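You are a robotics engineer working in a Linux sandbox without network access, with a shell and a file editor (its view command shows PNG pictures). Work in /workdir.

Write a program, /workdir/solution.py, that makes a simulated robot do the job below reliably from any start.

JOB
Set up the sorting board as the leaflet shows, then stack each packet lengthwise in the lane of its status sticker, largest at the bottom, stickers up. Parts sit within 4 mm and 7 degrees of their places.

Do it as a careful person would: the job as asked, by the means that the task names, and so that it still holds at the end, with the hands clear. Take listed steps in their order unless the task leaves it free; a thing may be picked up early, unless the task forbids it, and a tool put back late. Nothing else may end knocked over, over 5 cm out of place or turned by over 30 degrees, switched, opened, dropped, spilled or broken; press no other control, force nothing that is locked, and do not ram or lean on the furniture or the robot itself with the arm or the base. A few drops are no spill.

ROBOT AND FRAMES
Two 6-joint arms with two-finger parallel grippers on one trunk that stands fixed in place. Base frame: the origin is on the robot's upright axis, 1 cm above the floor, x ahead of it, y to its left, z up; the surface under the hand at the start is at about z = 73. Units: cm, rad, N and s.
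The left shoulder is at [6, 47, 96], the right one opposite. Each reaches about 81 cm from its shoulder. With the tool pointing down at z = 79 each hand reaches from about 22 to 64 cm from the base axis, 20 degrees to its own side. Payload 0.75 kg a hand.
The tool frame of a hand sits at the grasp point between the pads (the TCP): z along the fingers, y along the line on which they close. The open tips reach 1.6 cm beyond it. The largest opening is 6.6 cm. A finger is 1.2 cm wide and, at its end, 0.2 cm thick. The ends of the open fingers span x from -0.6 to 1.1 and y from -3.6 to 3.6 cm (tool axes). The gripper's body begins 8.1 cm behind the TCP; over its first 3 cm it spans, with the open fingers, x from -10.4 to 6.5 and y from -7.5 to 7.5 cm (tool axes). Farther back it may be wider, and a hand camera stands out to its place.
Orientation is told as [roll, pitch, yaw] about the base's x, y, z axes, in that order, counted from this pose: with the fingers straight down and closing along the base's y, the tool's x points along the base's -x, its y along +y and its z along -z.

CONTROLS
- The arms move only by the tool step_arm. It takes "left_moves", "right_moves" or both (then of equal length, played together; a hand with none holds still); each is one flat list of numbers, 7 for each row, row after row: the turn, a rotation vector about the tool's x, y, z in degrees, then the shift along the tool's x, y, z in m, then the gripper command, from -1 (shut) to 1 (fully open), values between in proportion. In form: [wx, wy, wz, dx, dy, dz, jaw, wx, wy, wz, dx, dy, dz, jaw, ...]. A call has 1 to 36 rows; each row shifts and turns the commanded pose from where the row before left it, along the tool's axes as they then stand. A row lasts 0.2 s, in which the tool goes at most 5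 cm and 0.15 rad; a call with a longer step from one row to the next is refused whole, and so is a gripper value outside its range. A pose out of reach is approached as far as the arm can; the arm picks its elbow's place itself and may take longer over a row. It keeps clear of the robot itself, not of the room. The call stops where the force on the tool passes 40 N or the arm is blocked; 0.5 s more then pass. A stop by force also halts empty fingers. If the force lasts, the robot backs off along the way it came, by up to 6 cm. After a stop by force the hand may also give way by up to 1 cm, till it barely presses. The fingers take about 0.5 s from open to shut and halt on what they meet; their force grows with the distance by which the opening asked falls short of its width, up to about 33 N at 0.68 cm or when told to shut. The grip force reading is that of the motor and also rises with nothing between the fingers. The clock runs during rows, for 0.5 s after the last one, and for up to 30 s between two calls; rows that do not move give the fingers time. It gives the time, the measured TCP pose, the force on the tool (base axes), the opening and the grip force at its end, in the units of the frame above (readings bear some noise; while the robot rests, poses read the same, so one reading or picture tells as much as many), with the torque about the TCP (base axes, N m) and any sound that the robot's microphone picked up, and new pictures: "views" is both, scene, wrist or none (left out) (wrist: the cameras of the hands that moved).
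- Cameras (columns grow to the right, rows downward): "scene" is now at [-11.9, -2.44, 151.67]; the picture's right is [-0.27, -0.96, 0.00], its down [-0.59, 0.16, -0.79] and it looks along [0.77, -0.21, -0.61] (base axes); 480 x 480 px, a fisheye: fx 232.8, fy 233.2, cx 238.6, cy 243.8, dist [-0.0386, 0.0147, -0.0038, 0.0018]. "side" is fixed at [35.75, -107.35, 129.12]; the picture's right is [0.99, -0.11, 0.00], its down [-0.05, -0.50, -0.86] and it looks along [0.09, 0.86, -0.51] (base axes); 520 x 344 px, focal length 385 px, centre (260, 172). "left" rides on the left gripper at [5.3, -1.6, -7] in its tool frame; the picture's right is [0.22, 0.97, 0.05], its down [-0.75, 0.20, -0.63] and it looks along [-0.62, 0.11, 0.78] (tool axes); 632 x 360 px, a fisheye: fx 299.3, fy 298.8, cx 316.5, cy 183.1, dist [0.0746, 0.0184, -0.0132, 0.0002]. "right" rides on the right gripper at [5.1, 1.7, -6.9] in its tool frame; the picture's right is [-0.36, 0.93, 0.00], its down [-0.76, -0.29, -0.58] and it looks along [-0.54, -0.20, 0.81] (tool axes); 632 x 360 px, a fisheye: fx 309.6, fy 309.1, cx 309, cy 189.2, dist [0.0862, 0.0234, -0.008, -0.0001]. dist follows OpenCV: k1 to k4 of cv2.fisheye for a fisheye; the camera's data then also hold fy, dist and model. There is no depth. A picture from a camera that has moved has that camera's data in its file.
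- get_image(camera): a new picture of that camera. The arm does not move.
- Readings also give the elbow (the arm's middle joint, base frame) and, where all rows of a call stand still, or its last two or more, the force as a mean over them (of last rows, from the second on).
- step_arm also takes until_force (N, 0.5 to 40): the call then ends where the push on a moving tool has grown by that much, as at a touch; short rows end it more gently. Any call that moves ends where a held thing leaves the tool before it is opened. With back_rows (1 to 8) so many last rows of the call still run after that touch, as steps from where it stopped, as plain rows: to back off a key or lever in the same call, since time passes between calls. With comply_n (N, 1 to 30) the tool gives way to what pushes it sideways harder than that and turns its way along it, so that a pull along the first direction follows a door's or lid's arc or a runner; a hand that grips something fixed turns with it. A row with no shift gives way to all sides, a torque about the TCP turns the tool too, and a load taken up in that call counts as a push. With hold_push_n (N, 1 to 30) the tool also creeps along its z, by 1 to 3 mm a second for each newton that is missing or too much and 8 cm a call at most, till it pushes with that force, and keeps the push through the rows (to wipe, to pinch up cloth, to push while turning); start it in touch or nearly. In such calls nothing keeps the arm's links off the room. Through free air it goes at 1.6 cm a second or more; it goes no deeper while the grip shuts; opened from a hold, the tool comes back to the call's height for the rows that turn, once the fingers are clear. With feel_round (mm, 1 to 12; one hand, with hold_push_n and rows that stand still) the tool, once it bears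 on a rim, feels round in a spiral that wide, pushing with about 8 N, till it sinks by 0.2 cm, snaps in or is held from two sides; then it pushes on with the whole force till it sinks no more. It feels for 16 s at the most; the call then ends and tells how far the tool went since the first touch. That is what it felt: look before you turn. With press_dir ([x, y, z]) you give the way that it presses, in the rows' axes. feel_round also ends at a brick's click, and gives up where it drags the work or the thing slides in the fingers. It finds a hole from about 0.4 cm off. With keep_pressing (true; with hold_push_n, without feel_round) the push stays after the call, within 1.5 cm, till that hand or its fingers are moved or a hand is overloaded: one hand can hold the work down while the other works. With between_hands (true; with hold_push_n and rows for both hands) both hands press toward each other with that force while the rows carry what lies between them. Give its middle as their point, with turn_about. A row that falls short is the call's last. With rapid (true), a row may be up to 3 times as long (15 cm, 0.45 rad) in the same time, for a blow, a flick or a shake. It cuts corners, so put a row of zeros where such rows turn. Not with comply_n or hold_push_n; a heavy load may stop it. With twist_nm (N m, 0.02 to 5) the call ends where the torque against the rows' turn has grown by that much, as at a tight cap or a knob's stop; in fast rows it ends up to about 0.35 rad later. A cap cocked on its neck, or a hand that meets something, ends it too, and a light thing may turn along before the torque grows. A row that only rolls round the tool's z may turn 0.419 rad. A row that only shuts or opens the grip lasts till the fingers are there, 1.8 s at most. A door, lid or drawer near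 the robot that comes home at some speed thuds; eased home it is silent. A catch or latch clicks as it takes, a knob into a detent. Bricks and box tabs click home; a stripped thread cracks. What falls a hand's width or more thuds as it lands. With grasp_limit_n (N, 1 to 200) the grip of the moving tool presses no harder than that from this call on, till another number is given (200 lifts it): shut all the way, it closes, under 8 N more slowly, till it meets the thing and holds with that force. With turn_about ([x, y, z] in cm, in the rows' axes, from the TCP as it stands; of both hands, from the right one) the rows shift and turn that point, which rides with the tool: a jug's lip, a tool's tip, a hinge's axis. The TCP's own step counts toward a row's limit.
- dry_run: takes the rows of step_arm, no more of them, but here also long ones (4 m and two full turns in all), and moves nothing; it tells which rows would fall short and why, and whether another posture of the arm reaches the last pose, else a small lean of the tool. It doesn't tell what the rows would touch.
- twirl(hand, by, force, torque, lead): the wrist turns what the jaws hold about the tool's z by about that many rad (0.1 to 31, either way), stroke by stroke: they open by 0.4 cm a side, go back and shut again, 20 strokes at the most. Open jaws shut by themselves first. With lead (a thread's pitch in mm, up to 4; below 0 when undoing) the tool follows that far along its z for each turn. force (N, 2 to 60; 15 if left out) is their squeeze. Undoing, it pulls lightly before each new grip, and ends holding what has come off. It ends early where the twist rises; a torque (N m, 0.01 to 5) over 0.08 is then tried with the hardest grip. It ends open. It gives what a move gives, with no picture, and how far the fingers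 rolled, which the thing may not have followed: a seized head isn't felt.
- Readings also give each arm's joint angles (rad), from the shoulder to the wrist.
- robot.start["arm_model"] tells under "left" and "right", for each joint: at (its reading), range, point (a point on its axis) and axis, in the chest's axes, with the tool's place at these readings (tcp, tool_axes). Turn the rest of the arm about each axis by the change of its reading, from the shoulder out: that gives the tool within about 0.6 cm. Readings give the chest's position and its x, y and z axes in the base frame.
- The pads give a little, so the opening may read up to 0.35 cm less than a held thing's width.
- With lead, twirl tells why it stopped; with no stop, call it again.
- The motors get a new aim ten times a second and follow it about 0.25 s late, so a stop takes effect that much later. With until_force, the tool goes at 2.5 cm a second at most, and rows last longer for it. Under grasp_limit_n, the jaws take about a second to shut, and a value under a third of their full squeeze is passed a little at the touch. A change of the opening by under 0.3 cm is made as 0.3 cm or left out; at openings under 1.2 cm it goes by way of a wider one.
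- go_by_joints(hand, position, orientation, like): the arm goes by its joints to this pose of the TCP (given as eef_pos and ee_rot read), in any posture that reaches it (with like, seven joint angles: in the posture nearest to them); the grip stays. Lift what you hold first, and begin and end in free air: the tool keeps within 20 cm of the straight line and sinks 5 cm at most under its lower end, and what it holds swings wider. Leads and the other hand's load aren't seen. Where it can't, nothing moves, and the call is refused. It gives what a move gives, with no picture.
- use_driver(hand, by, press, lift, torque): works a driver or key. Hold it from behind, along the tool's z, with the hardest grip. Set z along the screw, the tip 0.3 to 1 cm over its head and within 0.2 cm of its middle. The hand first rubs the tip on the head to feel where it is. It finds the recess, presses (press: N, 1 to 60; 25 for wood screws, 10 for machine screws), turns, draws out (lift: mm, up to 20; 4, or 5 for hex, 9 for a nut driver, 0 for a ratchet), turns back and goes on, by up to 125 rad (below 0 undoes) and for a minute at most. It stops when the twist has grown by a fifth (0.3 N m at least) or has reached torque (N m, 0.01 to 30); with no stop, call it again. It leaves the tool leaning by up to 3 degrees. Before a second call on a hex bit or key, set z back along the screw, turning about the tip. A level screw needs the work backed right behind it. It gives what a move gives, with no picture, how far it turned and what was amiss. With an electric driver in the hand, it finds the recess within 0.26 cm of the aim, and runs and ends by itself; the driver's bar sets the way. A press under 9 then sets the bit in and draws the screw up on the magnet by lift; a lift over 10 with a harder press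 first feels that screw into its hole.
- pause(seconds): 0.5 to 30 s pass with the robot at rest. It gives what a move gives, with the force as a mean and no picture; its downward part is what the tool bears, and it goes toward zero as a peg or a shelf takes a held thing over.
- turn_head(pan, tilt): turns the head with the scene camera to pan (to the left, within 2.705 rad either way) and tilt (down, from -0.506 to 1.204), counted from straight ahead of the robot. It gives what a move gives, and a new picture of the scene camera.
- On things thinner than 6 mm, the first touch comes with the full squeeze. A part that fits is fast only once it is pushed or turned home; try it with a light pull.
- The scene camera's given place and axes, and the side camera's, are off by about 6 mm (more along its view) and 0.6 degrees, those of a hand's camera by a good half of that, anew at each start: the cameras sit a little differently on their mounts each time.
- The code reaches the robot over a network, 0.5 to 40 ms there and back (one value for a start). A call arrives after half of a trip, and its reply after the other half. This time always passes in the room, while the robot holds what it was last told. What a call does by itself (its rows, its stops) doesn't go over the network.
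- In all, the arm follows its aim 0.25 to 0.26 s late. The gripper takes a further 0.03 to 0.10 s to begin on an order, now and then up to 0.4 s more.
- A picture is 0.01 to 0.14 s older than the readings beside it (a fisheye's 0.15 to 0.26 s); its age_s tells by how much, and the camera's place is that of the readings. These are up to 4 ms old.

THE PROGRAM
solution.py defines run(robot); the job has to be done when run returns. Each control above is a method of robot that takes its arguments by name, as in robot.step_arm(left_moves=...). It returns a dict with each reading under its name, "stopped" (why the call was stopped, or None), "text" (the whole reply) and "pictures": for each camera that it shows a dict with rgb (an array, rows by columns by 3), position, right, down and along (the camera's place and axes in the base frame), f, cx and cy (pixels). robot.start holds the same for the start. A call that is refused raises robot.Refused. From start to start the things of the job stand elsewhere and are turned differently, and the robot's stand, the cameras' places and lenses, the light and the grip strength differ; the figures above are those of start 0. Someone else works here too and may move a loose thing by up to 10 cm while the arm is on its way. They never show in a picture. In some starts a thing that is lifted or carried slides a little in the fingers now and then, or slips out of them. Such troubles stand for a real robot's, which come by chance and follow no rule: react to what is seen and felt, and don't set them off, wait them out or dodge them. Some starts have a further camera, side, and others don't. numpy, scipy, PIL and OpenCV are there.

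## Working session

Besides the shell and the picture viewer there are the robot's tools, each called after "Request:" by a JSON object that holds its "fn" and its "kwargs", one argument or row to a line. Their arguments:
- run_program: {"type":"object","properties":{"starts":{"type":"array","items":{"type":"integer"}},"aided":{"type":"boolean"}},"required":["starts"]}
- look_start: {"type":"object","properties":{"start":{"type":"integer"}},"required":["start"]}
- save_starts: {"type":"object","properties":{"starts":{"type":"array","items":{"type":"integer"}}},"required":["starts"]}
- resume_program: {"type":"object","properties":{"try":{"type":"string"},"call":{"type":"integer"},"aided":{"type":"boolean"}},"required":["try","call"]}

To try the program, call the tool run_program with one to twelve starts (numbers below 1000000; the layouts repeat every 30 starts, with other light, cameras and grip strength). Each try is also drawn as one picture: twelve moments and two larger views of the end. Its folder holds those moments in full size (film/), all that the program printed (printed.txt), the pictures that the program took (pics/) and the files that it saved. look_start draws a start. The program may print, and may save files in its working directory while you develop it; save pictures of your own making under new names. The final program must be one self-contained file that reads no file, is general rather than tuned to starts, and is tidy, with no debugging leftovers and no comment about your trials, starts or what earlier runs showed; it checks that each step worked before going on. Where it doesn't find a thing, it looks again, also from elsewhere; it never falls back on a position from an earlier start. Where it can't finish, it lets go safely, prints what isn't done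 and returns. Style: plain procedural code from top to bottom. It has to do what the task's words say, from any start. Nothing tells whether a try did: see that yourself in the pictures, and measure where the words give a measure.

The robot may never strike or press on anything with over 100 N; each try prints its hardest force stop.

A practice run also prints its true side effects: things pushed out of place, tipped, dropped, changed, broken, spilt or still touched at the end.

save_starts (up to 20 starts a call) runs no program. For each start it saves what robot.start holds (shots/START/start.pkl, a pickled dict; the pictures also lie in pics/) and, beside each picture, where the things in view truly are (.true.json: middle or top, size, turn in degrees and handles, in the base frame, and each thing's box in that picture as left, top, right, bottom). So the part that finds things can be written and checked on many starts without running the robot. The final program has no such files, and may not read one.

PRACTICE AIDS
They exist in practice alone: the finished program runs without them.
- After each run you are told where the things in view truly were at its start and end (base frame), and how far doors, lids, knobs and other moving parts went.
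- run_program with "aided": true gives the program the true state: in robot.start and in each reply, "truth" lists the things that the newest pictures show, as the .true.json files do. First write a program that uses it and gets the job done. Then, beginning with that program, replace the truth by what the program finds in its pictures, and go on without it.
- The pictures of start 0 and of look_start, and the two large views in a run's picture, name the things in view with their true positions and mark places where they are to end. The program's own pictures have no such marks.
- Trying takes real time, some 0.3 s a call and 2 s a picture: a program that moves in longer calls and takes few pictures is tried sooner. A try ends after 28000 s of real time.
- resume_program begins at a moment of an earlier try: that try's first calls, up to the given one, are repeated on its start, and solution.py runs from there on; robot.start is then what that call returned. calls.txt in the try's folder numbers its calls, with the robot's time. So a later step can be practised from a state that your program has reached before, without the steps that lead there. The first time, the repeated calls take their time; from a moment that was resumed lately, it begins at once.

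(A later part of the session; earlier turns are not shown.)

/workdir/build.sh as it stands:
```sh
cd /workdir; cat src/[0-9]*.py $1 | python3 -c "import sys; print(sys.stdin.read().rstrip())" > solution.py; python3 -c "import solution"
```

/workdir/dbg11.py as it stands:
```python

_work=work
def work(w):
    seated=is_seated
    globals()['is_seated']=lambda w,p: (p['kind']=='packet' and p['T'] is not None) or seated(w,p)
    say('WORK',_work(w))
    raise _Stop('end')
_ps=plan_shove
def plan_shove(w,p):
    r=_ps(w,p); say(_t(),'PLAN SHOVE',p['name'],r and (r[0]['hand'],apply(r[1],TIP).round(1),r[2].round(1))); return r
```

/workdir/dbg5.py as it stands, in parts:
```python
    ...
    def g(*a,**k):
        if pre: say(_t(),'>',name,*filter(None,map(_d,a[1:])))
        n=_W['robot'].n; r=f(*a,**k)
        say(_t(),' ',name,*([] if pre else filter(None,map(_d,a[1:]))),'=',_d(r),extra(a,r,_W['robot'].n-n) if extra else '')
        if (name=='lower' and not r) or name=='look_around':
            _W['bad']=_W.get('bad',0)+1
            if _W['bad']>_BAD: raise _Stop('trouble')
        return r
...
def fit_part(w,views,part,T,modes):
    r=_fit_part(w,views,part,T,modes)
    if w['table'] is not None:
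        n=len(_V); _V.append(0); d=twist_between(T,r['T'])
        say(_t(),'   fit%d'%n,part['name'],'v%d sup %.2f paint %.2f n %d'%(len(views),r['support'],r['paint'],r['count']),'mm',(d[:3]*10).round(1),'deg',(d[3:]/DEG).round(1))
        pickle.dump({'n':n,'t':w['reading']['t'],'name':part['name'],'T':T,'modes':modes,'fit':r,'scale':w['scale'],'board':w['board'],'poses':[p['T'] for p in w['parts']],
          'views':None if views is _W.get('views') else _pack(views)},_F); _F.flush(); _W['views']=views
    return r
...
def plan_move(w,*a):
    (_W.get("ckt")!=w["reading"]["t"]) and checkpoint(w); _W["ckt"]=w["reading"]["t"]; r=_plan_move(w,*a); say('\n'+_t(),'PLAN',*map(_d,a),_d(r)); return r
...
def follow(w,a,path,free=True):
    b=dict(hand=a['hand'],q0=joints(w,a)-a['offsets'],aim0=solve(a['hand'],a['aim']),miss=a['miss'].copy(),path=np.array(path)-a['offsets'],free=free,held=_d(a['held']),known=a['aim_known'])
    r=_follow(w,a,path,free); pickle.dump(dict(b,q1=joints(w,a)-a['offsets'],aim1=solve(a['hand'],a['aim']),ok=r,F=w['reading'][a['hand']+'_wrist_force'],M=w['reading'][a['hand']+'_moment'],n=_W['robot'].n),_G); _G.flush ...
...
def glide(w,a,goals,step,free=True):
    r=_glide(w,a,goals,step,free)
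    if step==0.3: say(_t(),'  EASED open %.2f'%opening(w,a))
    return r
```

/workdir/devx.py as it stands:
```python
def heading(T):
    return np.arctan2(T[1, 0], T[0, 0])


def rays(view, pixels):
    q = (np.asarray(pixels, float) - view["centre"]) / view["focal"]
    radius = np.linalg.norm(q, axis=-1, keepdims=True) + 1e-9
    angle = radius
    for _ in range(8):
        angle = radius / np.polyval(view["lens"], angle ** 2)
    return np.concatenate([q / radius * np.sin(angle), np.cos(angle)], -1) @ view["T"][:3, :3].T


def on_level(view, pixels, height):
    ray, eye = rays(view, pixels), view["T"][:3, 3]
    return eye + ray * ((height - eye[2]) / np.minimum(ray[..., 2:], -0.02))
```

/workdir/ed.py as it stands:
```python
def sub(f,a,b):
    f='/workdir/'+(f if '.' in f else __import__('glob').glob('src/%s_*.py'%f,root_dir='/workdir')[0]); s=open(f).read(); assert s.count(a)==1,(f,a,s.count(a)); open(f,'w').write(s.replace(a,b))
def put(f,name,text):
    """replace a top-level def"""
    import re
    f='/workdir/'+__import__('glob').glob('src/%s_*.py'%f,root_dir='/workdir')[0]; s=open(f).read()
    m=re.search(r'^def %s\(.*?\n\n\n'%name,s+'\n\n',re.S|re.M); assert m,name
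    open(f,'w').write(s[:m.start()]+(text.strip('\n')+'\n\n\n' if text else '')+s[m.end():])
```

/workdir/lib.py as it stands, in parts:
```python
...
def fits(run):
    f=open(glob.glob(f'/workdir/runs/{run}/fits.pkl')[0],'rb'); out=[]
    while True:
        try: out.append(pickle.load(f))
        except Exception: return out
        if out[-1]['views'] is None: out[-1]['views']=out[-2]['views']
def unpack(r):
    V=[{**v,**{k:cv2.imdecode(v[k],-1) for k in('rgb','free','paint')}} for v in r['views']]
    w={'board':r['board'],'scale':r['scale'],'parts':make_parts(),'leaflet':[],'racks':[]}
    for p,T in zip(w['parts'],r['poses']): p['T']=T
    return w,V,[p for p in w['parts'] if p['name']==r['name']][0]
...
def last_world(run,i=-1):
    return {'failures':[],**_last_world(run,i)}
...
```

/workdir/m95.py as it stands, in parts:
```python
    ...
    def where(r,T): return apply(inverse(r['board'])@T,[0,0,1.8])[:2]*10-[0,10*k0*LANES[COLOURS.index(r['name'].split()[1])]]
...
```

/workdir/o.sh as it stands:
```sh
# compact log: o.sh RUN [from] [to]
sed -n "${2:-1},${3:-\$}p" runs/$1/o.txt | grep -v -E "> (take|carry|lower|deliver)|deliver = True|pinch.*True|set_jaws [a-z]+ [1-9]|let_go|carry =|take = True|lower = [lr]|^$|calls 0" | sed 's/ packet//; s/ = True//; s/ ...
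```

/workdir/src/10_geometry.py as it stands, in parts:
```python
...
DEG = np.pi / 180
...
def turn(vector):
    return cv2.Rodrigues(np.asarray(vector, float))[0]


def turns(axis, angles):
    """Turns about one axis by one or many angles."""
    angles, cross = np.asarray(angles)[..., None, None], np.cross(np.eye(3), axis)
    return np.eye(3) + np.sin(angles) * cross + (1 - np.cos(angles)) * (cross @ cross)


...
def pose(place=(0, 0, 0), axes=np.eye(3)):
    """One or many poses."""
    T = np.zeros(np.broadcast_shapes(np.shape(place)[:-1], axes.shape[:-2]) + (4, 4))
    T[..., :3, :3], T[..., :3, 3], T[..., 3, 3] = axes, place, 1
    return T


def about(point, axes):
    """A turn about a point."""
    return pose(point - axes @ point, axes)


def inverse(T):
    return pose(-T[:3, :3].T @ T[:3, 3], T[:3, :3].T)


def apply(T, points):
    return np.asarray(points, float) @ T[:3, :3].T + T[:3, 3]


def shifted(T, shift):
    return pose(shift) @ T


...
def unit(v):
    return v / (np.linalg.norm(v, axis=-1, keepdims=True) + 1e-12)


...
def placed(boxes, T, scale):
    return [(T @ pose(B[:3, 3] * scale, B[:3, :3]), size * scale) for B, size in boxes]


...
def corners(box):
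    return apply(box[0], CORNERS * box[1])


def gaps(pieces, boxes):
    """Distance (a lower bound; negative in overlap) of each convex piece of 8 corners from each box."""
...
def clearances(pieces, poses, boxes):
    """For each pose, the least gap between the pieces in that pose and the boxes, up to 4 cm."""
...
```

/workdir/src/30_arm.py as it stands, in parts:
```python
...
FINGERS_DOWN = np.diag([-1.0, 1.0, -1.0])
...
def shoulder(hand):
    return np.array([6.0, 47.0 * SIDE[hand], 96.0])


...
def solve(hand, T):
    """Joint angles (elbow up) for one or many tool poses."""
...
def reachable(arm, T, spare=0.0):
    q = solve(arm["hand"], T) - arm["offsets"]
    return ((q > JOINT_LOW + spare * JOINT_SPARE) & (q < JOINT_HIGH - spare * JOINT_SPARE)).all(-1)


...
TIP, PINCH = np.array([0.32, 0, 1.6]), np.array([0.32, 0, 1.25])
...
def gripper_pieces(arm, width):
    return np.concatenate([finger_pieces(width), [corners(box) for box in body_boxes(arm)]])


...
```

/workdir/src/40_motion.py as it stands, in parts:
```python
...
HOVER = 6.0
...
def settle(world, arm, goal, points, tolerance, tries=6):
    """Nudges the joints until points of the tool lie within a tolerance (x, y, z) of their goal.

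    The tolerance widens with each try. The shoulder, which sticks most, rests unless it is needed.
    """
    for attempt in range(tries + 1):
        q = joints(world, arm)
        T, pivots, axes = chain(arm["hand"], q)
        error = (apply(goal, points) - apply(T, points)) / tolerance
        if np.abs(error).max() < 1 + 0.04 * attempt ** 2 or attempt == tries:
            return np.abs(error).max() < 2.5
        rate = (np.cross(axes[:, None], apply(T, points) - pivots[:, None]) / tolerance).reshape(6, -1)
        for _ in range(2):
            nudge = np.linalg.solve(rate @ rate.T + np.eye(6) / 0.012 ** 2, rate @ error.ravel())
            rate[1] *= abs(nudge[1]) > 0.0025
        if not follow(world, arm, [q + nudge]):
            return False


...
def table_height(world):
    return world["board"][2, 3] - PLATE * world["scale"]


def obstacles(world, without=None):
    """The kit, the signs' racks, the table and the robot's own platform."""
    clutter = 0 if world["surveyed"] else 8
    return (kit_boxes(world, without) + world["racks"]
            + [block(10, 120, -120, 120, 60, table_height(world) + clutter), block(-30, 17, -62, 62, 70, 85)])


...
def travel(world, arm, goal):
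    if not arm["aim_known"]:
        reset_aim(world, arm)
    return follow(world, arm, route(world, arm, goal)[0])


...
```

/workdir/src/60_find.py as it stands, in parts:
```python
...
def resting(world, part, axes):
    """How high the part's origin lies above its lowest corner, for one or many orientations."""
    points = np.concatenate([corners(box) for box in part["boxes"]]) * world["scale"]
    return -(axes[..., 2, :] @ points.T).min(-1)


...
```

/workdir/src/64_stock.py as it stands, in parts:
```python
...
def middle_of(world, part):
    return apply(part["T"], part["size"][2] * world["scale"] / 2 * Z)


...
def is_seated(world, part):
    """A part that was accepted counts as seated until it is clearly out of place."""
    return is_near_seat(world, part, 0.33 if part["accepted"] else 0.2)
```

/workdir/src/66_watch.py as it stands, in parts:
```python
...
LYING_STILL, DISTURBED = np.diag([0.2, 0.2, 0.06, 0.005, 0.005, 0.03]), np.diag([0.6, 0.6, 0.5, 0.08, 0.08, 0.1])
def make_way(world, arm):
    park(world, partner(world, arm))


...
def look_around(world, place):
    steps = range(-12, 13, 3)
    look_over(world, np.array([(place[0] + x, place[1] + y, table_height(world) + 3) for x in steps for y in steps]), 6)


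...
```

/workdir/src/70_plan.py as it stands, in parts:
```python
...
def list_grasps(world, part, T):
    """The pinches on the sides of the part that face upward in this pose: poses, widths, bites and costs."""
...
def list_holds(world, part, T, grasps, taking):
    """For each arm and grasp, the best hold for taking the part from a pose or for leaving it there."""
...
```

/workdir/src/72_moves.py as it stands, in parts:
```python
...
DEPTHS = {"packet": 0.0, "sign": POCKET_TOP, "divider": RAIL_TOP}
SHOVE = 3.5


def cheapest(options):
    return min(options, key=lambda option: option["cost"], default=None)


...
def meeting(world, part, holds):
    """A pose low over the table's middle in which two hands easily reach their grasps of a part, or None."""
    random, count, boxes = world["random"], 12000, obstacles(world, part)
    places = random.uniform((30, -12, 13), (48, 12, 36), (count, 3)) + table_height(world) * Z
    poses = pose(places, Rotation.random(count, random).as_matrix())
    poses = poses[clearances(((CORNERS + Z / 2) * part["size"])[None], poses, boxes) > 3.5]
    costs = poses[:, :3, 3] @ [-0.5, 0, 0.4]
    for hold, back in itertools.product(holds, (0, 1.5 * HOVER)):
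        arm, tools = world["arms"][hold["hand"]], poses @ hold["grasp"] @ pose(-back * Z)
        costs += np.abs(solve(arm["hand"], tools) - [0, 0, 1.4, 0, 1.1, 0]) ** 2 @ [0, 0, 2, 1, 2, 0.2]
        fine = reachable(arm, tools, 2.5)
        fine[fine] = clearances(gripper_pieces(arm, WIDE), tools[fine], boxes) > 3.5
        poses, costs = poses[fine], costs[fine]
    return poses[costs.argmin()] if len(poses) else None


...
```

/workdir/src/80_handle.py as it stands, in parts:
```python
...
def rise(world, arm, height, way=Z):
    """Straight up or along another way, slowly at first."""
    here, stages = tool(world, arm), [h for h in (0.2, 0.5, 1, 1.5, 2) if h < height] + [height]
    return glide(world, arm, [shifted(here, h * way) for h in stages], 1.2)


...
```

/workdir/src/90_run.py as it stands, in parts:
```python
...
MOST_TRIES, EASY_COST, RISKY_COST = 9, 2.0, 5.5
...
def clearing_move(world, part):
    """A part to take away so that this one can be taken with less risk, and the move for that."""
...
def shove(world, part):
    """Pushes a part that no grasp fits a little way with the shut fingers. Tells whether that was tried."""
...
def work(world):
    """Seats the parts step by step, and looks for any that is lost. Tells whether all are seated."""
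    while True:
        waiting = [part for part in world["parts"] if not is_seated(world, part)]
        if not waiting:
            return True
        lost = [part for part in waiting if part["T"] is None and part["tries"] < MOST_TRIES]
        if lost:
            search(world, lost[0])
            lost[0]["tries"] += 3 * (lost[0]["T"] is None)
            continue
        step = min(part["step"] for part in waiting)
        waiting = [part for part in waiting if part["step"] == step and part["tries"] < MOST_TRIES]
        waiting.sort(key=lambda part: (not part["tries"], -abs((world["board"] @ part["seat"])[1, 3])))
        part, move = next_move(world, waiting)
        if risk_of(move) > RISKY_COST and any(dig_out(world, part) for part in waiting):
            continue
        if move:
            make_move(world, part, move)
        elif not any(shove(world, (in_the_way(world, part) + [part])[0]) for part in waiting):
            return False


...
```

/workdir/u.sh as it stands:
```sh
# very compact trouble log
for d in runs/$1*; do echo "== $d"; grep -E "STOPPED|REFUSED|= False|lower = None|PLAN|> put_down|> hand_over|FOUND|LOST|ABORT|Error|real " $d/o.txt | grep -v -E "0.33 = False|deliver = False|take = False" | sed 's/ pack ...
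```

```bash
cd /workdir && cat > m124.py <<'E'
from lib import *
import lib
for run in ['030_start67','030_start70','030_start71','030_start72','030_start74','030_start77']:
    w=last_world(run); _,V,_=unpack(fits(run)[-1]); o=[]
    for p in w['parts']:
        if p['kind']=='sign':
            f=fit_part(w,V,p,p['T'],LYING_STILL); g=fit_part(w,V,p,p['T'],DISTURBED); o.append('%.2f/%.2f %.2f/%.2f |'%(f['score'],f['rank'],g['score'],g['rank']))
    print(run,*o,'div',*['%.2f'%fit_part(w,V,p,p['T'],LYING_STILL)['score'] for p in w['parts'] if p['kind']=='divider'])
E
python3 m124.py
```

```text
030_start67 0.77/0.77 0.78/0.78 | 0.74/0.71 0.73/0.71 | 0.65/0.64 0.66/0.66 | 0.69/0.67 0.71/0.71 | div 0.60 0.52 0.62 0.61
030_start70 0.75/0.74 0.75/0.75 | 0.72/0.63 0.72/0.59 | 0.72/0.68 0.72/0.68 | 0.76/0.71 0.75/0.72 | div 0.49 0.47 0.54 0.51
030_start71 0.75/0.73 0.75/0.73 | 0.76/0.64 0.76/0.63 | 0.75/0.65 0.75/0.65 | 0.71/0.57 0.71/0.56 | div 0.60 0.64 0.64 0.62
030_start72 0.77/0.77 0.77/0.77 | 0.74/0.63 0.74/0.56 | 0.71/0.61 0.72/0.62 | 0.69/0.60 0.70/0.58 | div 0.54 0.52 0.53 0.56
030_start74 0.76/0.72 0.76/0.72 | 0.72/0.71 0.72/0.71 | 0.74/0.70 0.74/0.70 | 0.71/0.69 0.71/0.70 | div 0.61 0.52 0.51 0.56
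030_start77 0.47/0.47 0.48/0.48 | 0.73/0.68 0.73/0.68 | 0.67/0.66 0.68/0.65 | 0.65/0.65 0.65/0.62 | div 0.49 0.53 0.48 0.53
```

Request:
{"fn": "resume_program", "kwargs": {
  "try": "031_start71",
  "call": 435
}}

```text
start 71: the program ran to its end; ended at 1066 s after 29 calls; force stops 0; side effects: none; picture: runs/033_start71/film.png
truly, at the start (base frame, cm): short lane divider middle [33.6, 5.9, 76.4], turned 3.0 degrees; short lane divider middle [37.2, -18.7, 76.4], turned -174.0 degrees; short lane divider middle [40.3, 2.1, 76.4], turned 22.0 degrees; short lane divider middle [41.7, -14.8, 76.4], turned 17.0 degrees; yellow lane sign middle [67.2, -45.9, 77.4], turned 92.0 degrees; blue lane sign middle [66.9, -35.3, 77.4], turned 92.0 degrees; green lane sign middle [64.8, 25.1, 77.4], turned 92.0 degrees; red lane sign middle [65.6, 36.2, 77.4], turned 95.0 degrees; large done packet middle [38.5, 40.5, 76.1], turned -65.0 degrees; large problem packet middle [42.1, 18.3, 76.3], turned -64.0 degrees; large in process packet middle [37.4, -32.8, 76.2], turned 101.0 degrees; large pending packet middle [40.7, -52.0, 76.0], turned -90.0 degrees; medium pending packet middle [39.7, 28.3, 75.6], turned 78.0 degrees; medium problem packet middle [49.4, 33.0, 75.9], turned -161.0 degrees; medium done packet middle [40.5, -43.9, 75.7], turned -80.0 degrees; small in process packet middle [60.2, 42.0, 75.4], turned -49.0 degrees
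truly, at the end (base frame, cm): short lane divider middle [56.8, 4.9, 77.3], turned 92.0 degrees; short lane divider middle [58.0, -26.1, 77.3], turned 92.0 degrees; short lane divider middle [57.3, -5.4, 77.3], turned -88.0 degrees; short lane divider middle [57.5, -15.8, 77.3], turned -88.0 degrees; yellow lane sign middle [46.5, 9.7, 77.7], turned 92.0 degrees; blue lane sign middle [51.8, -0.8, 74.9], turned 92.0 degrees; green lane sign middle [47.1, -10.9, 77.7], turned 92.0 degrees; red lane sign middle [47.5, -21.3, 77.7], turned 93.0 degrees; large done packet middle [38.5, 40.5, 76.1], turned -65.0 degrees; large problem packet middle [42.1, 18.3, 76.3], turned -64.0 degrees; large in process packet middle [37.4, -32.8, 76.2], turned 101.0 degrees; large pending packet middle [40.7, -52.0, 76.0], turned -90.0 degrees; medium pending packet middle [39.7, 28.3, 75.6], turned 78.0 degrees; medium problem packet middle [49.4, 33.0, 75.9], turned -161.0 degrees; medium done packet middle [40.5, -43.9, 75.7], turned -80.0 degrees; small in process packet middle [60.2, 42.0, 75.4], turned -49.0 degrees
ABORT end
```

```bash
cd /workdir && sh o.sh 033_start71 | grep -v -E "fit[0-9]|confirm (small|medium|large|div|yel|gre|red)|END" | uniq | tail -12; cat > m122.py <<'E'
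from lib import *
w=last_world('033_start71',-1); p=[p for p in w['parts'] if p['name']=='blue sign'][0]
print(inverse(w['board'])@p['T'],w['scale'])
T=p['T']
for dx in (0,0.3,0.6,1,1.5,2,3,4):
    o=[]
    for dy in (-1,0,1):
        p['T']=shifted(T,w['board'][:3,:3]@[dx,dy,0]); G=list_grasps(w,p,p['T']); H=list_holds(w,p,p['T'],G,True); o.append((len(H),H and round(cheapest(H.values())['cost'],1)))
    print(dx,o)
E
python3 m122.py
```

```text
29 look_around = None 
29 shove 
29 PLAN blue sign None
29 > clearing_move blue sign
29 PLAN blue sign None
29 clearing_move = 
29 > shove blue sign
29 PLAN SHOVE blue sign None
29 shove = False 
WORK False
ABORT end
29 real 80 cpu 15 MB 148
[[-0.031 -0.001  1.    -8.034]
 [ 0.008  1.     0.001  4.766]
 [-0.999  0.008 -0.031  0.32 ]
 [ 0.     0.     0.     1.   ]] 1.032584991086789
0 [(0, {}), (0, {}), (0, {})]
0.3 [(0, {}), (0, {}), (0, {})]
0.6 [(0, {}), (0, {}), (0, {})]
1 [(0, {}), (0, {}), (0, {})]
1.5 [(0, {}), (0, {}), (0, {})]
2 [(0, {}), (0, {}), (0, {})]
3 [(0, {}), (0, {}), (0, {})]
4 [(0, {}), (0, {}), (0, {})]
```

```bash
cd /workdir && cat > m122.py <<'E'
from lib import *
w=last_world('033_start71',-1); p=[p for p in w['parts'] if p['name']=='blue sign'][0]
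T=p['T']; D=[q for q in w['parts'] if q['kind']=='divider']
def best():
    G=list_grasps(w,p,p['T']); H=list_holds(w,p,p['T'],G,True); return '%4.1f'%cheapest(H.values())['cost'] if H else '  - '
for gone in (None,0,1):
    if gone is not None: keep=D[gone]['T']; D[gone]['T']=None
    print('gone',gone)
    for dx in (0,1,2,4):
        o=[]
        for a in (-45,-30,-20,-10,0,10,20,30,45,90):
            p['T']=T; m=middle_of(w,p); p['T']=shifted(about(m,turn(a*DEG*Z))@T,w['board'][:3,:3]@[dx,0,0]); o.append(best())
        print(dx,*o)
    if gone is not None: D[gone]['T']=keep
E
python3 m122.py
```

```text
gone None
0   -    -    -    -    -    -    -    -    -    - 
1   -    -    -    -    -    -    -    -    -    - 
2   -    -    -    -    -    -    -    -    -    - 
4   -    -    -    -    -    -    -    -    -    - 
gone 0
0  6.7   -    -    -    -    -    -    -    -    - 
1  6.3  6.9  7.4   -    -    -    -    -    -    - 
2  6.3  6.4  6.4  6.5  7.0   -    -    -    -    - 
4  6.4  6.4  6.5  6.9   -    -    -    -    -    - 
gone 1
0   -    -    -    -    -    -    -    -    -    - 
1   -    -    -    -    -    -    -   7.2  6.3   - 
2   -    -    -    -   7.0  6.3  6.3  6.2  6.1   - 
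4   -    -    -    -    -   6.6  6.2  6.2  6.1   - 
```

```bash
cd /workdir && cat > e1.py <<'E'
from ed import *
put('72','plan_shove','''
def plan_drag(world, part):
    """An arm, its tool pose on top of a part, and a way to drag that toward more room and easier reach; or None."""
    random, count, boxes = world["random"], 3000, obstacles(world, part)
    own, options = placed(part["boxes"], part["T"], world["scale"]), []
    (B, size), body = own[0], np.array([corners(box) for box in own])
    top = np.sign(B[2, :3]) * (np.abs(B[2, :3]) == np.abs(B[2, :3]).max())
    tips = apply(B, size * np.where(top, top / 2, random.uniform(-0.3, 0.3, (count, 3))))
    axes = Rotation.from_euler("ZYX", random.uniform(-1, 1, (count, 3)) * [np.pi, 0.8, 0.6]).as_matrix() @ FINGERS_DOWN
    tools, ways = pose(tips + 0.5 * Z - axes @ TIP, axes), turns(Z, random.uniform(-np.pi, np.pi, count)) @ (3.5 * X)
    walls = [box for box in boxes if box[1][:2].min() < 15]
    worth = clearances(body, pose(ways), walls) - tips[:, 2] - 2 * axes[:, 2, 2]
    slides = np.min([clearances(body, pose(share * ways + 0.3 * Z), boxes) for share in (0.4, 1)], 0) > 0
    for arm in world["arms"].values():
        pieces, index = gripper_pieces(arm, 0), np.flatnonzero(slides)
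        for share, height, others in ((0, 0, own), (0, 0, boxes), (0, HOVER, boxes), (0.5, 0, boxes), (1, 0, boxes)):
            poses = shifted(tools[index], share * ways[index] + height * Z)
            index = index[reachable(arm, poses, 0.5) & (clearances(pieces, poses, others) > 0.4 * (others is boxes))]
        nearer = ways @ unit(shoulder(arm["hand"]) - B[:3, 3])
        options += [(worth[i] + 0.1 * nearer[i], (arm, tools[i], ways[i])) for i in index]
    return max(options, key=lambda option: option[0], default=(0, None))[1]
''')
sub('72','SHOVE = 3.5\n','')
put('90','shove','''
def drag(world, part):
    """Drags a part that no grasp fits a little way, with the shut fingers on top of it. Tells whether it could try."""
    plan = part["tries"] < MOST_TRIES and plan_drag(world, part)
    if not plan:
        return False
    arm, first, way = plan
    part["tries"] += 1
    make_way(world, arm)
    arm["jaw"] = 0
    if travel(world, arm, shifted(first, HOVER * Z)) and glide(world, arm, [first], 0.7):
        glide(world, arm, [shifted(first, share * way - Z) for share in (0, 1)], 0.35, False)
    rise(world, arm, HOVER)
    look_around(world, middle_of(world, part))
    return True
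''')
sub('90','any(shove(','any(drag(')
E
python3 e1.py; sed -i "s/'shove'/'drag'/" dbg5.py; sed -i 's/plan_shove/plan_drag/g' dbg11.py;  cat > m122.py <<'E'
from lib import *
for run in ('031_start71','033_start71'):
  w=last_world(run,-1); p=[p for p in w['parts'] if p['name']=='blue sign'][0]
  for i in range(2):
    t=time.time(); r=plan_drag(w,p); print(round(time.time()-t,1),r and (r[0]['hand'],apply(r[1],TIP),r[1][:3,2],r[1][:3,1],r[2]))
E
python3 m122.py; sh build.sh "dbg0.py dbg5.py dbg11.py"
```

```text
0.3 ('right', array([52.657, -0.794, 76.197]), array([ 0.441,  0.092, -0.893]), array([ 0.554, -0.81 ,  0.19 ]), array([ 3.394, -0.854,  0.   ]))
0.3 ('right', array([52.016, -0.084, 76.439]), array([ 0.496,  0.162, -0.853]), array([0.543, 0.709, 0.45 ]), array([3.445, 0.616, 0.   ]))
0.2 None
0.2 ('right', array([50.678, -1.067, 75.847]), array([ 0.319,  0.254, -0.913]), array([-0.94 , -0.036, -0.339]), array([3.492, 0.236, 0.   ]))
```

```bash
cd /workdir && python3 - <<'E'
from ed import *
sub('72','world["random"], 3000,','world["random"], 12000,')
sub('72','pose(share * ways + 0.3 * Z)','pose(share * ways + 0.4 * Z)')
E
python3 m122.py; sh build.sh "dbg0.py dbg5.py dbg11.py"
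```

```text
1.2 ('right', array([52.386,  0.333, 76.287]), array([ 0.267,  0.474, -0.839]), array([-0.963,  0.11 , -0.244]), array([3.446, 0.61 , 0.   ]))
1.2 ('right', array([51.902, -1.203, 76.501]), array([ 0.285,  0.263, -0.922]), array([ 0.925, -0.328,  0.193]), array([3.437, 0.66 , 0.   ]))
0.9 ('right', array([52.826,  0.563, 75.791]), array([ 0.509,  0.313, -0.802]), array([-0.618,  0.781, -0.088]), array([3.456, 0.552, 0.   ]))
0.9 ('right', array([53.339, -0.936, 75.764]), array([ 0.453,  0.217, -0.865]), array([-0.023,  0.972,  0.232]), array([3.477, 0.4  , 0.   ]))
```

Request:
{"fn": "resume_program", "kwargs": {
  "try": "031_start71",
  "call": 435
}}

```text
start 71: the program ran to its end; ended at 1657 s after 247 calls; force stops 0; side effects: none; picture: runs/034_start71/film.png
truly, at the start (base frame, cm): short lane divider middle [33.6, 5.9, 76.4], turned 3.0 degrees; short lane divider middle [37.2, -18.7, 76.4], turned -174.0 degrees; short lane divider middle [40.3, 2.1, 76.4], turned 22.0 degrees; short lane divider middle [41.7, -14.8, 76.4], turned 17.0 degrees; yellow lane sign middle [67.2, -45.9, 77.4], turned 92.0 degrees; blue lane sign middle [66.9, -35.3, 77.4], turned 92.0 degrees; green lane sign middle [64.8, 25.1, 77.4], turned 92.0 degrees; red lane sign middle [65.6, 36.2, 77.4], turned 95.0 degrees; large done packet middle [38.5, 40.5, 76.1], turned -65.0 degrees; large problem packet middle [42.1, 18.3, 76.3], turned -64.0 degrees; large in process packet middle [37.4, -32.8, 76.2], turned 101.0 degrees; large pending packet middle [40.7, -52.0, 76.0], turned -90.0 degrees; medium pending packet middle [39.7, 28.3, 75.6], turned 78.0 degrees; medium problem packet middle [49.4, 33.0, 75.9], turned -161.0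 degrees; medium done packet middle [40.5, -43.9, 75.7], turned -80.0 degrees; small in process packet middle [60.2, 42.0, 75.4], turned -49.0 degrees
truly, at the end (base frame, cm): short lane divider middle [56.7, 5.0, 77.3], turned 92.0 degrees; short lane divider middle [58.0, -26.1, 77.3], turned 92.0 degrees; short lane divider middle [57.3, -5.4, 77.3], turned -88.0 degrees; short lane divider middle [57.5, -15.8, 77.3], turned -88.0 degrees; yellow lane sign middle [46.5, 9.7, 77.7], turned 92.0 degrees; blue lane sign middle [46.8, -0.7, 77.7], turned 93.0 degrees; green lane sign middle [47.1, -10.9, 77.7], turned 92.0 degrees; red lane sign middle [47.5, -21.3, 77.7], turned 93.0 degrees; large done packet middle [38.5, 40.5, 76.1], turned -65.0 degrees; large problem packet middle [42.1, 18.3, 76.3], turned -64.0 degrees; large in process packet middle [37.4, -32.8, 76.2], turned 101.0 degrees; large pending packet middle [40.7, -52.0, 76.0], turned -90.0 degrees; medium pending packet middle [39.7, 28.3, 75.6], turned 78.0 degrees; medium problem packet middle [49.4, 33.0, 75.9], turned -161.0 degrees; medium done packet middle [40.5, -43.9, 75.7], turned -80.0 degrees; small in process packet middle [60.2, 42.0, 75.4], turned -49.0 degrees
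ABORT end
```

```bash
cd /workdir && sh u.sh 034 | tr '|' '\n' | uniq; grep -E "glide.*0.35 False" runs/034_start71/o.txt | head -4 | cut -c1-140; grep "^END" runs/034_start71/o.txt | cut -c1-40
```

```text
== runs/034_start71
0 PLAN blue sign None
0 PLAN SHOVE blue sign ('right', array([52.4, 0.3, 76.3]), array([3.4, 0.6, 0.]))
24 PLAN blue sign None
24 PLAN SHOVE blue sign ('right', array([51.5, -0.2, 76.5]), array([3.4, 0.6, 0.]))
48 PLAN blue sign None
48 PLAN SHOVE blue sign ('right', array([51.9, -2.4, 76.4]), array([3.5, 0.6, 0.]))
75 PLAN blue sign None
75 PLAN SHOVE blue sign ('left', array([52.6, -1.8, 76.2]), array([3.5, 0.5, 0.]))
100 PLAN blue sign None
100 PLAN SHOVE blue sign ('right', array([51.3, -0.2, 76.4]), array([3.5, 0.4, 0.]))
126 PLAN blue sign None
126 PLAN SHOVE blue sign ('right', array([52.1, -1.6, 76.3]), array([3.5, 0.4, 0.]))
152 confirm blue sign 0.47 = False
152 FOUND blue sign [50.47 -0.64 75.1] up [-1. 0.01 -0.]
152 PLAN blue sign None
152 PLAN blue sign l[l-30 tip[-0.1 2.3 3.] r0 c6.2] >r at [43. -3.4 89.7] False c11.1)
152 PLAN d2 False l[l-30 tip[0. 2. 3.2] r0 c0.6] >l at [35. -2. 73.9] False c3.8)
175 PLAN blue sign l[l-30 tip[-0.1 2.3 3.] r0 c6.2] >r at [47.8 -6.3 88.7] False c11.1)
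175 PLAN blue sign r[l38 tip[-0.1 -2.3 3.] r0 c5.4] >l at [45.1 -4.7 93.3] False c10.3)
175 PLAN blue sign l[l-30 tip[-0.1 2.3 3.] r0 c5.2] >r at [41.4 -11.1 87.4] False c10.0)
175 PLAN blue sign False l[l-30 tip[-0.1 2.3 3.] r0 c6.2] >r at [46.1 4.2 90.1] False c11.1)
186 HO
220 PLAN d2 l[l-30 tip[0. 2. 3.2] r0 c0.3] >l at [56.8 4.4 74.8] True c0.8)
ABORT end
END 1657.0 #247 real 656 cpu 57 MB 182

1009.9 #4   glide right 0.35 False = True calls 1 mm [-0.1 -1.9 -0.4] deg 0.2 F [-12. -11.   3.]
1070.8 #27   glide right 0.35 False = True calls 1 mm [ 1.  -1.7 -2.7] deg 0.5 F [ -9. -10.   3.]
1152.4 #52   glide right 0.35 False = True calls 1 mm [-0.6 -1.8 -1.1] deg 0.5 F [-10. -11.   3.]
1240.1 #80   glide left 0.35 False = True calls 1 mm [-0.7  1.  -1.2] deg 0.4 F [-12.  15.   3.]
END yellow sign 2 seat mm [ 0.2 -0.8  0.
END blue sign 8 seat mm [ 0.2 -1.3 -0.8]
END green sign 1 seat mm [-0.3  0.8  0.1
END red sign 3 seat mm [-0.9  0.5 -0.3] 
END divider 1 1 seat mm [ 1.5  0.3 -0.5]
END divider 2 3 seat mm [0.3 0.2 0.9] de
END divider 3 1 seat mm [-0.6 -0.  -0.6]
END divider 4 1 seat mm [ 0.3  0.2 -0.8]
END 1657.0 #247 real 656 cpu 57 MB 182
```

```bash
cd /workdir && cat > e1.py <<'E'
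from ed import *
put('72','plan_drag','''
def list_nudges(world, box, count=24000):
    """Random nudges, better from behind an edge of a box than on its top: tool poses over it, ways and their worth."""
    (B, size), random = box, world["random"]
    top = np.sign(B[2, :3]) * (np.abs(B[2, :3]) == np.abs(B[2, :3]).max())
    spots = np.where(top, top * size / 2, random.uniform(-1, 1, (count, 3)) * (size / 2 + 1.3))
    tips, beyond = apply(B, spots), (np.abs(spots) - size / 2)[:, top == 0].max(1)
    axes = Rotation.from_euler("ZYX", random.uniform(-1, 1, (count, 3)) * [np.pi, 0.8, 0.6]).as_matrix() @ FINGERS_DOWN
    ways = turns(Z, random.uniform(-np.pi, np.pi, count)) @ X
    behind = (beyond > 0.7) & ((unit(B[:3, 3] - tips) * ways).sum(1) > 0.8)
    keep, worth = behind | (beyond < -1), 5 * behind - tips[:, 2] - 2 * axes[:, 2, 2]
    return pose(tips + 0.5 * Z - axes @ TIP, axes)[keep], 3.5 * ways[keep], worth[keep]


def plan_nudge(world, part):
    """An arm, its tool pose and a way to nudge a part toward more room and easier reach; or None."""
    boxes, own, options = obstacles(world, part), placed(part["boxes"], part["T"], world["scale"]), []
    (tools, ways, worth), body = list_nudges(world, own[0]), np.array([corners(box) for box in own])
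    worth += clearances(body, pose(ways), [(B, size) for B, size in boxes if size[:2].min() < 15])
    slides = np.min([clearances(body, pose(share * ways + 0.4 * Z), boxes) for share in (0.4, 1)], 0) > 0
    for arm in world["arms"].values():
        pieces, index = gripper_pieces(arm, 0), np.flatnonzero(slides)
        for share, height, others in ((0, 0, own), (0, 0, boxes), (0, HOVER, boxes), (0.5, 0, boxes), (1, 0, boxes)):
            poses = shifted(tools[index], share * ways[index] + height * Z)
            index = index[reachable(arm, poses, 0.5) & (clearances(pieces, poses, others) > 0.5 * (others is boxes))]
        nearer = ways @ unit(shoulder(arm["hand"]) - middle_of(world, part))
        options += [(worth[i] + 0.1 * nearer[i], (arm, tools[i], ways[i])) for i in index]
    return max(options, key=lambda option: option[0], default=(0, None))[1]
''')
put('90','drag','''
def nudge(world, part):
    """Slides a part that no grasp fits a little way with the shut fingers. Tells whether it could try."""
    plan = part["tries"] < MOST_TRIES and plan_nudge(world, part)
    if not plan:
        return False
    arm, first, way = plan
    part["tries"] += 0.7
    make_way(world, arm)
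    arm["jaw"] = 0
    if travel(world, arm, shifted(first, HOVER * Z)) and glide(world, arm, [first], 0.7):
        glide(world, arm, [shifted(first, share * way - 1.2 * Z) for share in (0, 1)], 0.35, False)
    rise(world, arm, HOVER)
    look_around(world, middle_of(world, part))
    return True
''')
sub('90','any(drag(','any(nudge(')
sub('40','''            nudge = np.linalg.solve(rate @ rate.T + np.eye(6) / 0.012 ** 2, rate @ error.ravel())
            rate[1] *= abs(nudge[1]) > 0.0025
        if not follow(world, arm, [q + nudge]):''','''            change = np.linalg.solve(rate @ rate.T + np.eye(6) / 0.012 ** 2, rate @ error.ravel())
            rate[1] *= abs(change[1]) > 0.0025
        if not follow(world, arm, [q + change]):''')
sub('40','"""Nudges the joints until','"""Corrects the joints until')
E
python3 e1.py; sed -i "s/'drag'/'nudge'/" dbg5.py; sed -i 's/plan_drag/plan_nudge/g' dbg11.py m122.py; python3 m122.py; sh build.sh "dbg0.py dbg5.py dbg11.py"
```

```text
0.7 ('right', array([47.47 , -2.475, 78.265]), array([ 0.394,  0.36 , -0.846]), array([-0.883, -0.107, -0.457]), array([3.456, 0.556, 0.   ]))
0.7 ('left', array([47.013,  0.253, 78.405]), array([ 0.247, -0.34 , -0.907]), array([-0.967, -0.026, -0.254]), array([3.479, 0.38 , 0.   ]))
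0.6 ('left', array([53.592, -3.495, 75.738]), array([ 0.642, -0.251, -0.725]), array([0.621, 0.724, 0.299]), array([3.347, 1.023, 0.   ]))
0.6 ('right', array([52.288,  0.234, 75.806]), array([ 0.322,  0.301, -0.898]), array([0.9  , 0.196, 0.388]), array([3.482, 0.357, 0.   ]))
```

Request:
{"fn": "resume_program", "kwargs": {
  "try": "031_start71",
  "call": 435
}}

```text
start 71: the program ran to its end; ended at 1374 s after 149 calls; force stops 0; side effects: none; picture: runs/035_start71/film.png
truly, at the start (base frame, cm): short lane divider middle [33.6, 5.9, 76.4], turned 3.0 degrees; short lane divider middle [37.2, -18.7, 76.4], turned -174.0 degrees; short lane divider middle [40.3, 2.1, 76.4], turned 22.0 degrees; short lane divider middle [41.7, -14.8, 76.4], turned 17.0 degrees; yellow lane sign middle [67.2, -45.9, 77.4], turned 92.0 degrees; blue lane sign middle [66.9, -35.3, 77.4], turned 92.0 degrees; green lane sign middle [64.8, 25.1, 77.4], turned 92.0 degrees; red lane sign middle [65.6, 36.2, 77.4], turned 95.0 degrees; large done packet middle [38.5, 40.5, 76.1], turned -65.0 degrees; large problem packet middle [42.1, 18.3, 76.3], turned -64.0 degrees; large in process packet middle [37.4, -32.8, 76.2], turned 101.0 degrees; large pending packet middle [40.7, -52.0, 76.0], turned -90.0 degrees; medium pending packet middle [39.7, 28.3, 75.6], turned 78.0 degrees; medium problem packet middle [49.4, 33.0, 75.9], turned -161.0 degrees; medium done packet middle [40.5, -43.9, 75.7], turned -80.0 degrees; small in process packet middle [60.2, 42.0, 75.4], turned -49.0 degrees
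truly, at the end (base frame, cm): short lane divider middle [56.7, 4.9, 77.3], turned 92.0 degrees; short lane divider middle [58.0, -26.1, 77.3], turned 92.0 degrees; short lane divider middle [57.3, -5.4, 77.3], turned -88.0 degrees; short lane divider middle [57.5, -15.8, 77.3], turned -88.0 degrees; yellow lane sign middle [46.5, 9.7, 77.7], turned 92.0 degrees; blue lane sign middle [46.8, -0.5, 77.7], turned 93.0 degrees; green lane sign middle [47.1, -10.9, 77.7], turned 92.0 degrees; red lane sign middle [47.5, -21.3, 77.7], turned 93.0 degrees; large done packet middle [38.5, 40.5, 76.1], turned -65.0 degrees; large problem packet middle [42.1, 18.3, 76.3], turned -64.0 degrees; large in process packet middle [37.4, -32.8, 76.2], turned 101.0 degrees; large pending packet middle [40.7, -52.0, 76.0], turned -90.0 degrees; medium pending packet middle [39.7, 28.3, 75.6], turned 78.0 degrees; medium problem packet middle [49.4, 33.0, 75.9], turned -161.0 degrees; medium done packet middle [40.5, -43.9, 75.7], turned -80.0 degrees; small in process packet middle [60.2, 42.0, 75.4], turned -49.0 degrees
ABORT end
```

```bash
cd /workdir && sh u.sh 035 | tr '|' '\n' | uniq; cp -r src bak/src_035; cat > m125.py <<'E'
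# fuzz: random fallen parts; is there a plan, a clearing move or a nudge?
from lib import *
import sys,traceback,collections
rng=np.random.default_rng(int(sys.argv[1])); R=sorted(glob.glob('runs/030_*')+glob.glob('runs/02[456]_*')); C=collections.Counter(); t0=time.time()
while time.time()-t0<520:
    run=rng.choice(R)[5:]; n=len(glob.glob(f'runs/{run}/ck_*')); i=int(rng.integers(n-1)); w=last_world(run,i)
    W=[p for p in w['parts'] if not is_seated(w,p) and p['T'] is not None]
    if not W or any(p['T'] is None for p in w['parts']): continue
    st=min(p['step'] for p in W); p=rng.choice([p for p in W if p['step']==st])
    if p['kind']=='packet' and rng.random()<.6: continue
    s=max(0,rng.uniform(-1,1)); c=(1-s)*p['T'][:3,3]+s*(w['board']@p['seat'])[:3,3]; boxes=obstacles(w,p); best=None
    A=turn(rng.uniform(-np.pi,np.pi)*Z)@p['rests'][rng.integers(1,3) if p['kind']!='packet' else rng.integers(0,4)]
    for k in range(30):
        xy=c[:2]+rng.normal(size=2)*3
        for z in (table_height(w),w['board'][2,3]):
            T=pose([*xy,z+resting(w,p,A)],A); g=gaps(np.array([corners(b) for b in placed(p['boxes'],T,w['scale'])]),boxes).min()
            if abs(g)<0.02 and best is None: best=T
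    if best is None: continue
    p['T']=best
    try:
        m=plan_move(w,p); r='plan'
        if not m:
            o,m=clearing_move(w,p); r='clear' if m else 'nudge' if plan_nudge(w,p) else 'NONE'
            if r!='clear': print(run,i,p['name'],r,middle_of(w,p).round(1),apply(inverse(w['board']),middle_of(w,p)).round(1),best[2,:3].round(1),len(list_holds(w,p,best,list_grasps(w,p,best),True)),flush=True)
    except Exception: traceback.print_exc(); r='crash'
    C[p['kind'],r]+=1
print(sorted(C.items()))
E
python3 m125.py 1 & python3 m125.py 2; wait
```

```text
== runs/035_start71
0 PLAN blue sign None
0 PLAN SHOVE blue sign ('right', array([47.5, -2.5, 78.3]), array([3.5, 0.6, 0.]))
27 confirm blue sign 0.47 = False
27 FOUND blue sign [48.81 -1.33 75.01] up [1. 0.01 -0.]
27 PLAN blue sign None
27 PLAN SHOVE blue sign ('right', array([52.5, -1.6, 75.8]), array([3.5, 0.5, 0.]))
52 confirm blue sign 0.47 = False
52 FOUND blue sign [52.31 -0.43 75.] up [1. -0. -0.]
52 PLAN blue sign None
52 PLAN blue sign l[l45 tip[0.2 -2.3 3.] r0 c6.2] >r at [46.8 2.9 89.8] False c11.2)
52 PLAN d2 False l[l-30 tip[0. 2. 3.2] r0 c0.6] >l at [35. -2. 73.9] False c3.8)
76 PLAN blue sign l[l45 tip[0.2 -2.3 3.] r0 c6.2] >r at [46.4 1.6 88.8] False c11.2)
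76 PLAN blue sign False l[l45 tip[0.2 -2.3 3.] r0 c6.2] >r at [47.9 -8.1 90.3] False c11.2)
86 HO
122 PLAN d2 l[l-30 tip[0. 2. 3.2] r0 c0.3] >l at [56.8 4.4 74.8] True c0.8)
ABORT end
END 1373.5 #149 real 394 cpu 46 MB 179

024_start53 4 green sign nudge [59.4 10.6 74.6] [ 2.9 15.6  0.3] [-1.  0.  0.] 0
024_start53 7 green sign nudge [74.6 25.8 73.8] [17.3 31.6 -0.6] [1. 0. 0.] 0
024_start56 7 yellow sign nudge [ 70.6 -52.1  73.8] [ 16.8 -32.5  -0.6] [1. 0. 0.] 0
024_start56 10 blue sign nudge [ 71.6 -61.4  73.8] [ 17.7 -41.8  -0.6] [-1.  0.  0.] 0
030_start72 12 yellow sign nudge [ 69.7 -48.7  74.4] [ 16.6 -31.6  -0.6] [-1.  0.  0.] 0
026_start61 7 green sign nudge [57.6 12.8 75.2] [ 2.1 14.9  0.2] [-1.  0.  0.] 0
030_start70 8 green sign nudge [73.3 26.  75.4] [14.8 32.2  0.2] [-1.  0.  0.] 0
030_start71 6 yellow sign nudge [ 53.9 -21.5  75.1] [ -3.5 -15.5   0.3] [-1.  0.  0.] 0
030_start77 6 blue sign nudge [71.1 15.9 74.8] [16.3 26.5 -0.6] [-1.  0.  0.] 0
026_start66 4 yellow sign nudge [52.2  0.4 74.7] [-0.1 15.7  0.3] [-1.  0.  0.] 0
025_start98 5 red sign NONE [ 82.9 -57.2  73.3] [ 14.3 -49.2  -0.6] [-1.  0.  0.] 0
030_start67 8 yellow sign nudge [53.3 -5.1 75.7] [-1.3 16.7  0.3] [1. 0. 0.] 0
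030_start70 6 green sign nudge [75.5 31.  74.5] [16.4 37.3 -0.6] [-1.  0.  0.] 0
026_start64 5 blue sign nudge [ 55.5 -20.9  76. ] [  2.1 -15.8   0.3] [-1.  0.  0.] 0
030_start67 7 green sign nudge [ 61.9 -72.9  74.8] [  8.3 -51.   -0.6] [-1.  0.  0.] 0
025_start59 8 blue sign nudge [ 77.5 -57.4  74.4] [ 20.3 -42.9  -0.6] [1. 0. 0.] 0
030_start67 4 green sign nudge [ 70.8 -59.   74.8] [ 17.  -37.   -0.6] [1. 0. 0.] 0
024_start57 8 yellow sign NONE [66.6  0.6 73.8] [15.1 28.2 -0.6] [1. 0. 0.] 0
030_start71 8 yellow sign nudge [ 74.1 -38.3  74.3] [ 16.3 -32.8  -0.6] [-1.  0.  0.] 0
026_start64 4 yellow sign NONE [75.2 31.8 75.1] [16.6 38.6 -0.6] [1. 0. 0.] 0
030_start71 5 yellow sign nudge [ 77.5 -48.4  74.3] [ 19.5 -43.   -0.6] [1. 0. 0.] 0
026_start64 5 yellow sign nudge [76.  31.7 75.1] [17.4 38.6 -0.6] [-1.  0.  0.] 0
024_start57 4 red sign nudge [70.  14.7 73.8] [17.6 42.5 -0.6] [1. 0. 0.] 0
025_start98 6 blue sign NONE [77.5 24.1 73.3] [18.3 32.1 -0.6] [1. 0. 0.] 0
025_start88 6 blue sign NONE [78.3 33.4 73.8] [16.2 39.5 -0.6] [-1.  0.  0.] 0
026_start66 4 red sign nudge [ 71.4 -54.7  73.8] [ 16.7 -40.2  -0.6] [-1.  0.  0.] 0
030_start72 10 yellow sign nudge [ 71.9 -47.9  74.4] [ 18.8 -30.8  -0.6] [1. 0. 0.] 0
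026_start64 6 green sign NONE [74.3 22.1 75.1] [16.7 28.9 -0.6] [-1.  0.  0.] 0
024_start55 9 green sign nudge [ 75.4 -45.6  74.9] [ 16.8 -40.3  -0.6] [-1.  0.  0.] 0
024_start56 7 green sign NONE [70.3 10.2 73.8] [16.3 29.8 -0.6] [1. 0. 0.] 0
024_start55 7 yellow sign nudge [ 76.8 -37.4  74.9] [ 18.8 -32.2  -0.6] [1. 0. 0.] 0
030_start71 8 green sign nudge [55.4 10.  75.1] [-1.2 16.   0.3] [-1.  0.  0.] 0
030_start72 7 yellow sign nudge [ 71.  -45.5  74.4] [ 17.9 -28.4  -0.6] [1. 0. 0.] 0
[(('divider', 'plan'), 111), (('packet', 'plan'), 144), (('sign', 'NONE'), 2), (('sign', 'clear'), 5), (('sign', 'nudge'), 12), (('sign', 'plan'), 54)]
[(('divider', 'plan'), 119), (('packet', 'plan'), 145), (('sign', 'NONE'), 5), (('sign', 'clear'), 7), (('sign', 'nudge'), 14), (('sign', 'plan'), 47)]
```

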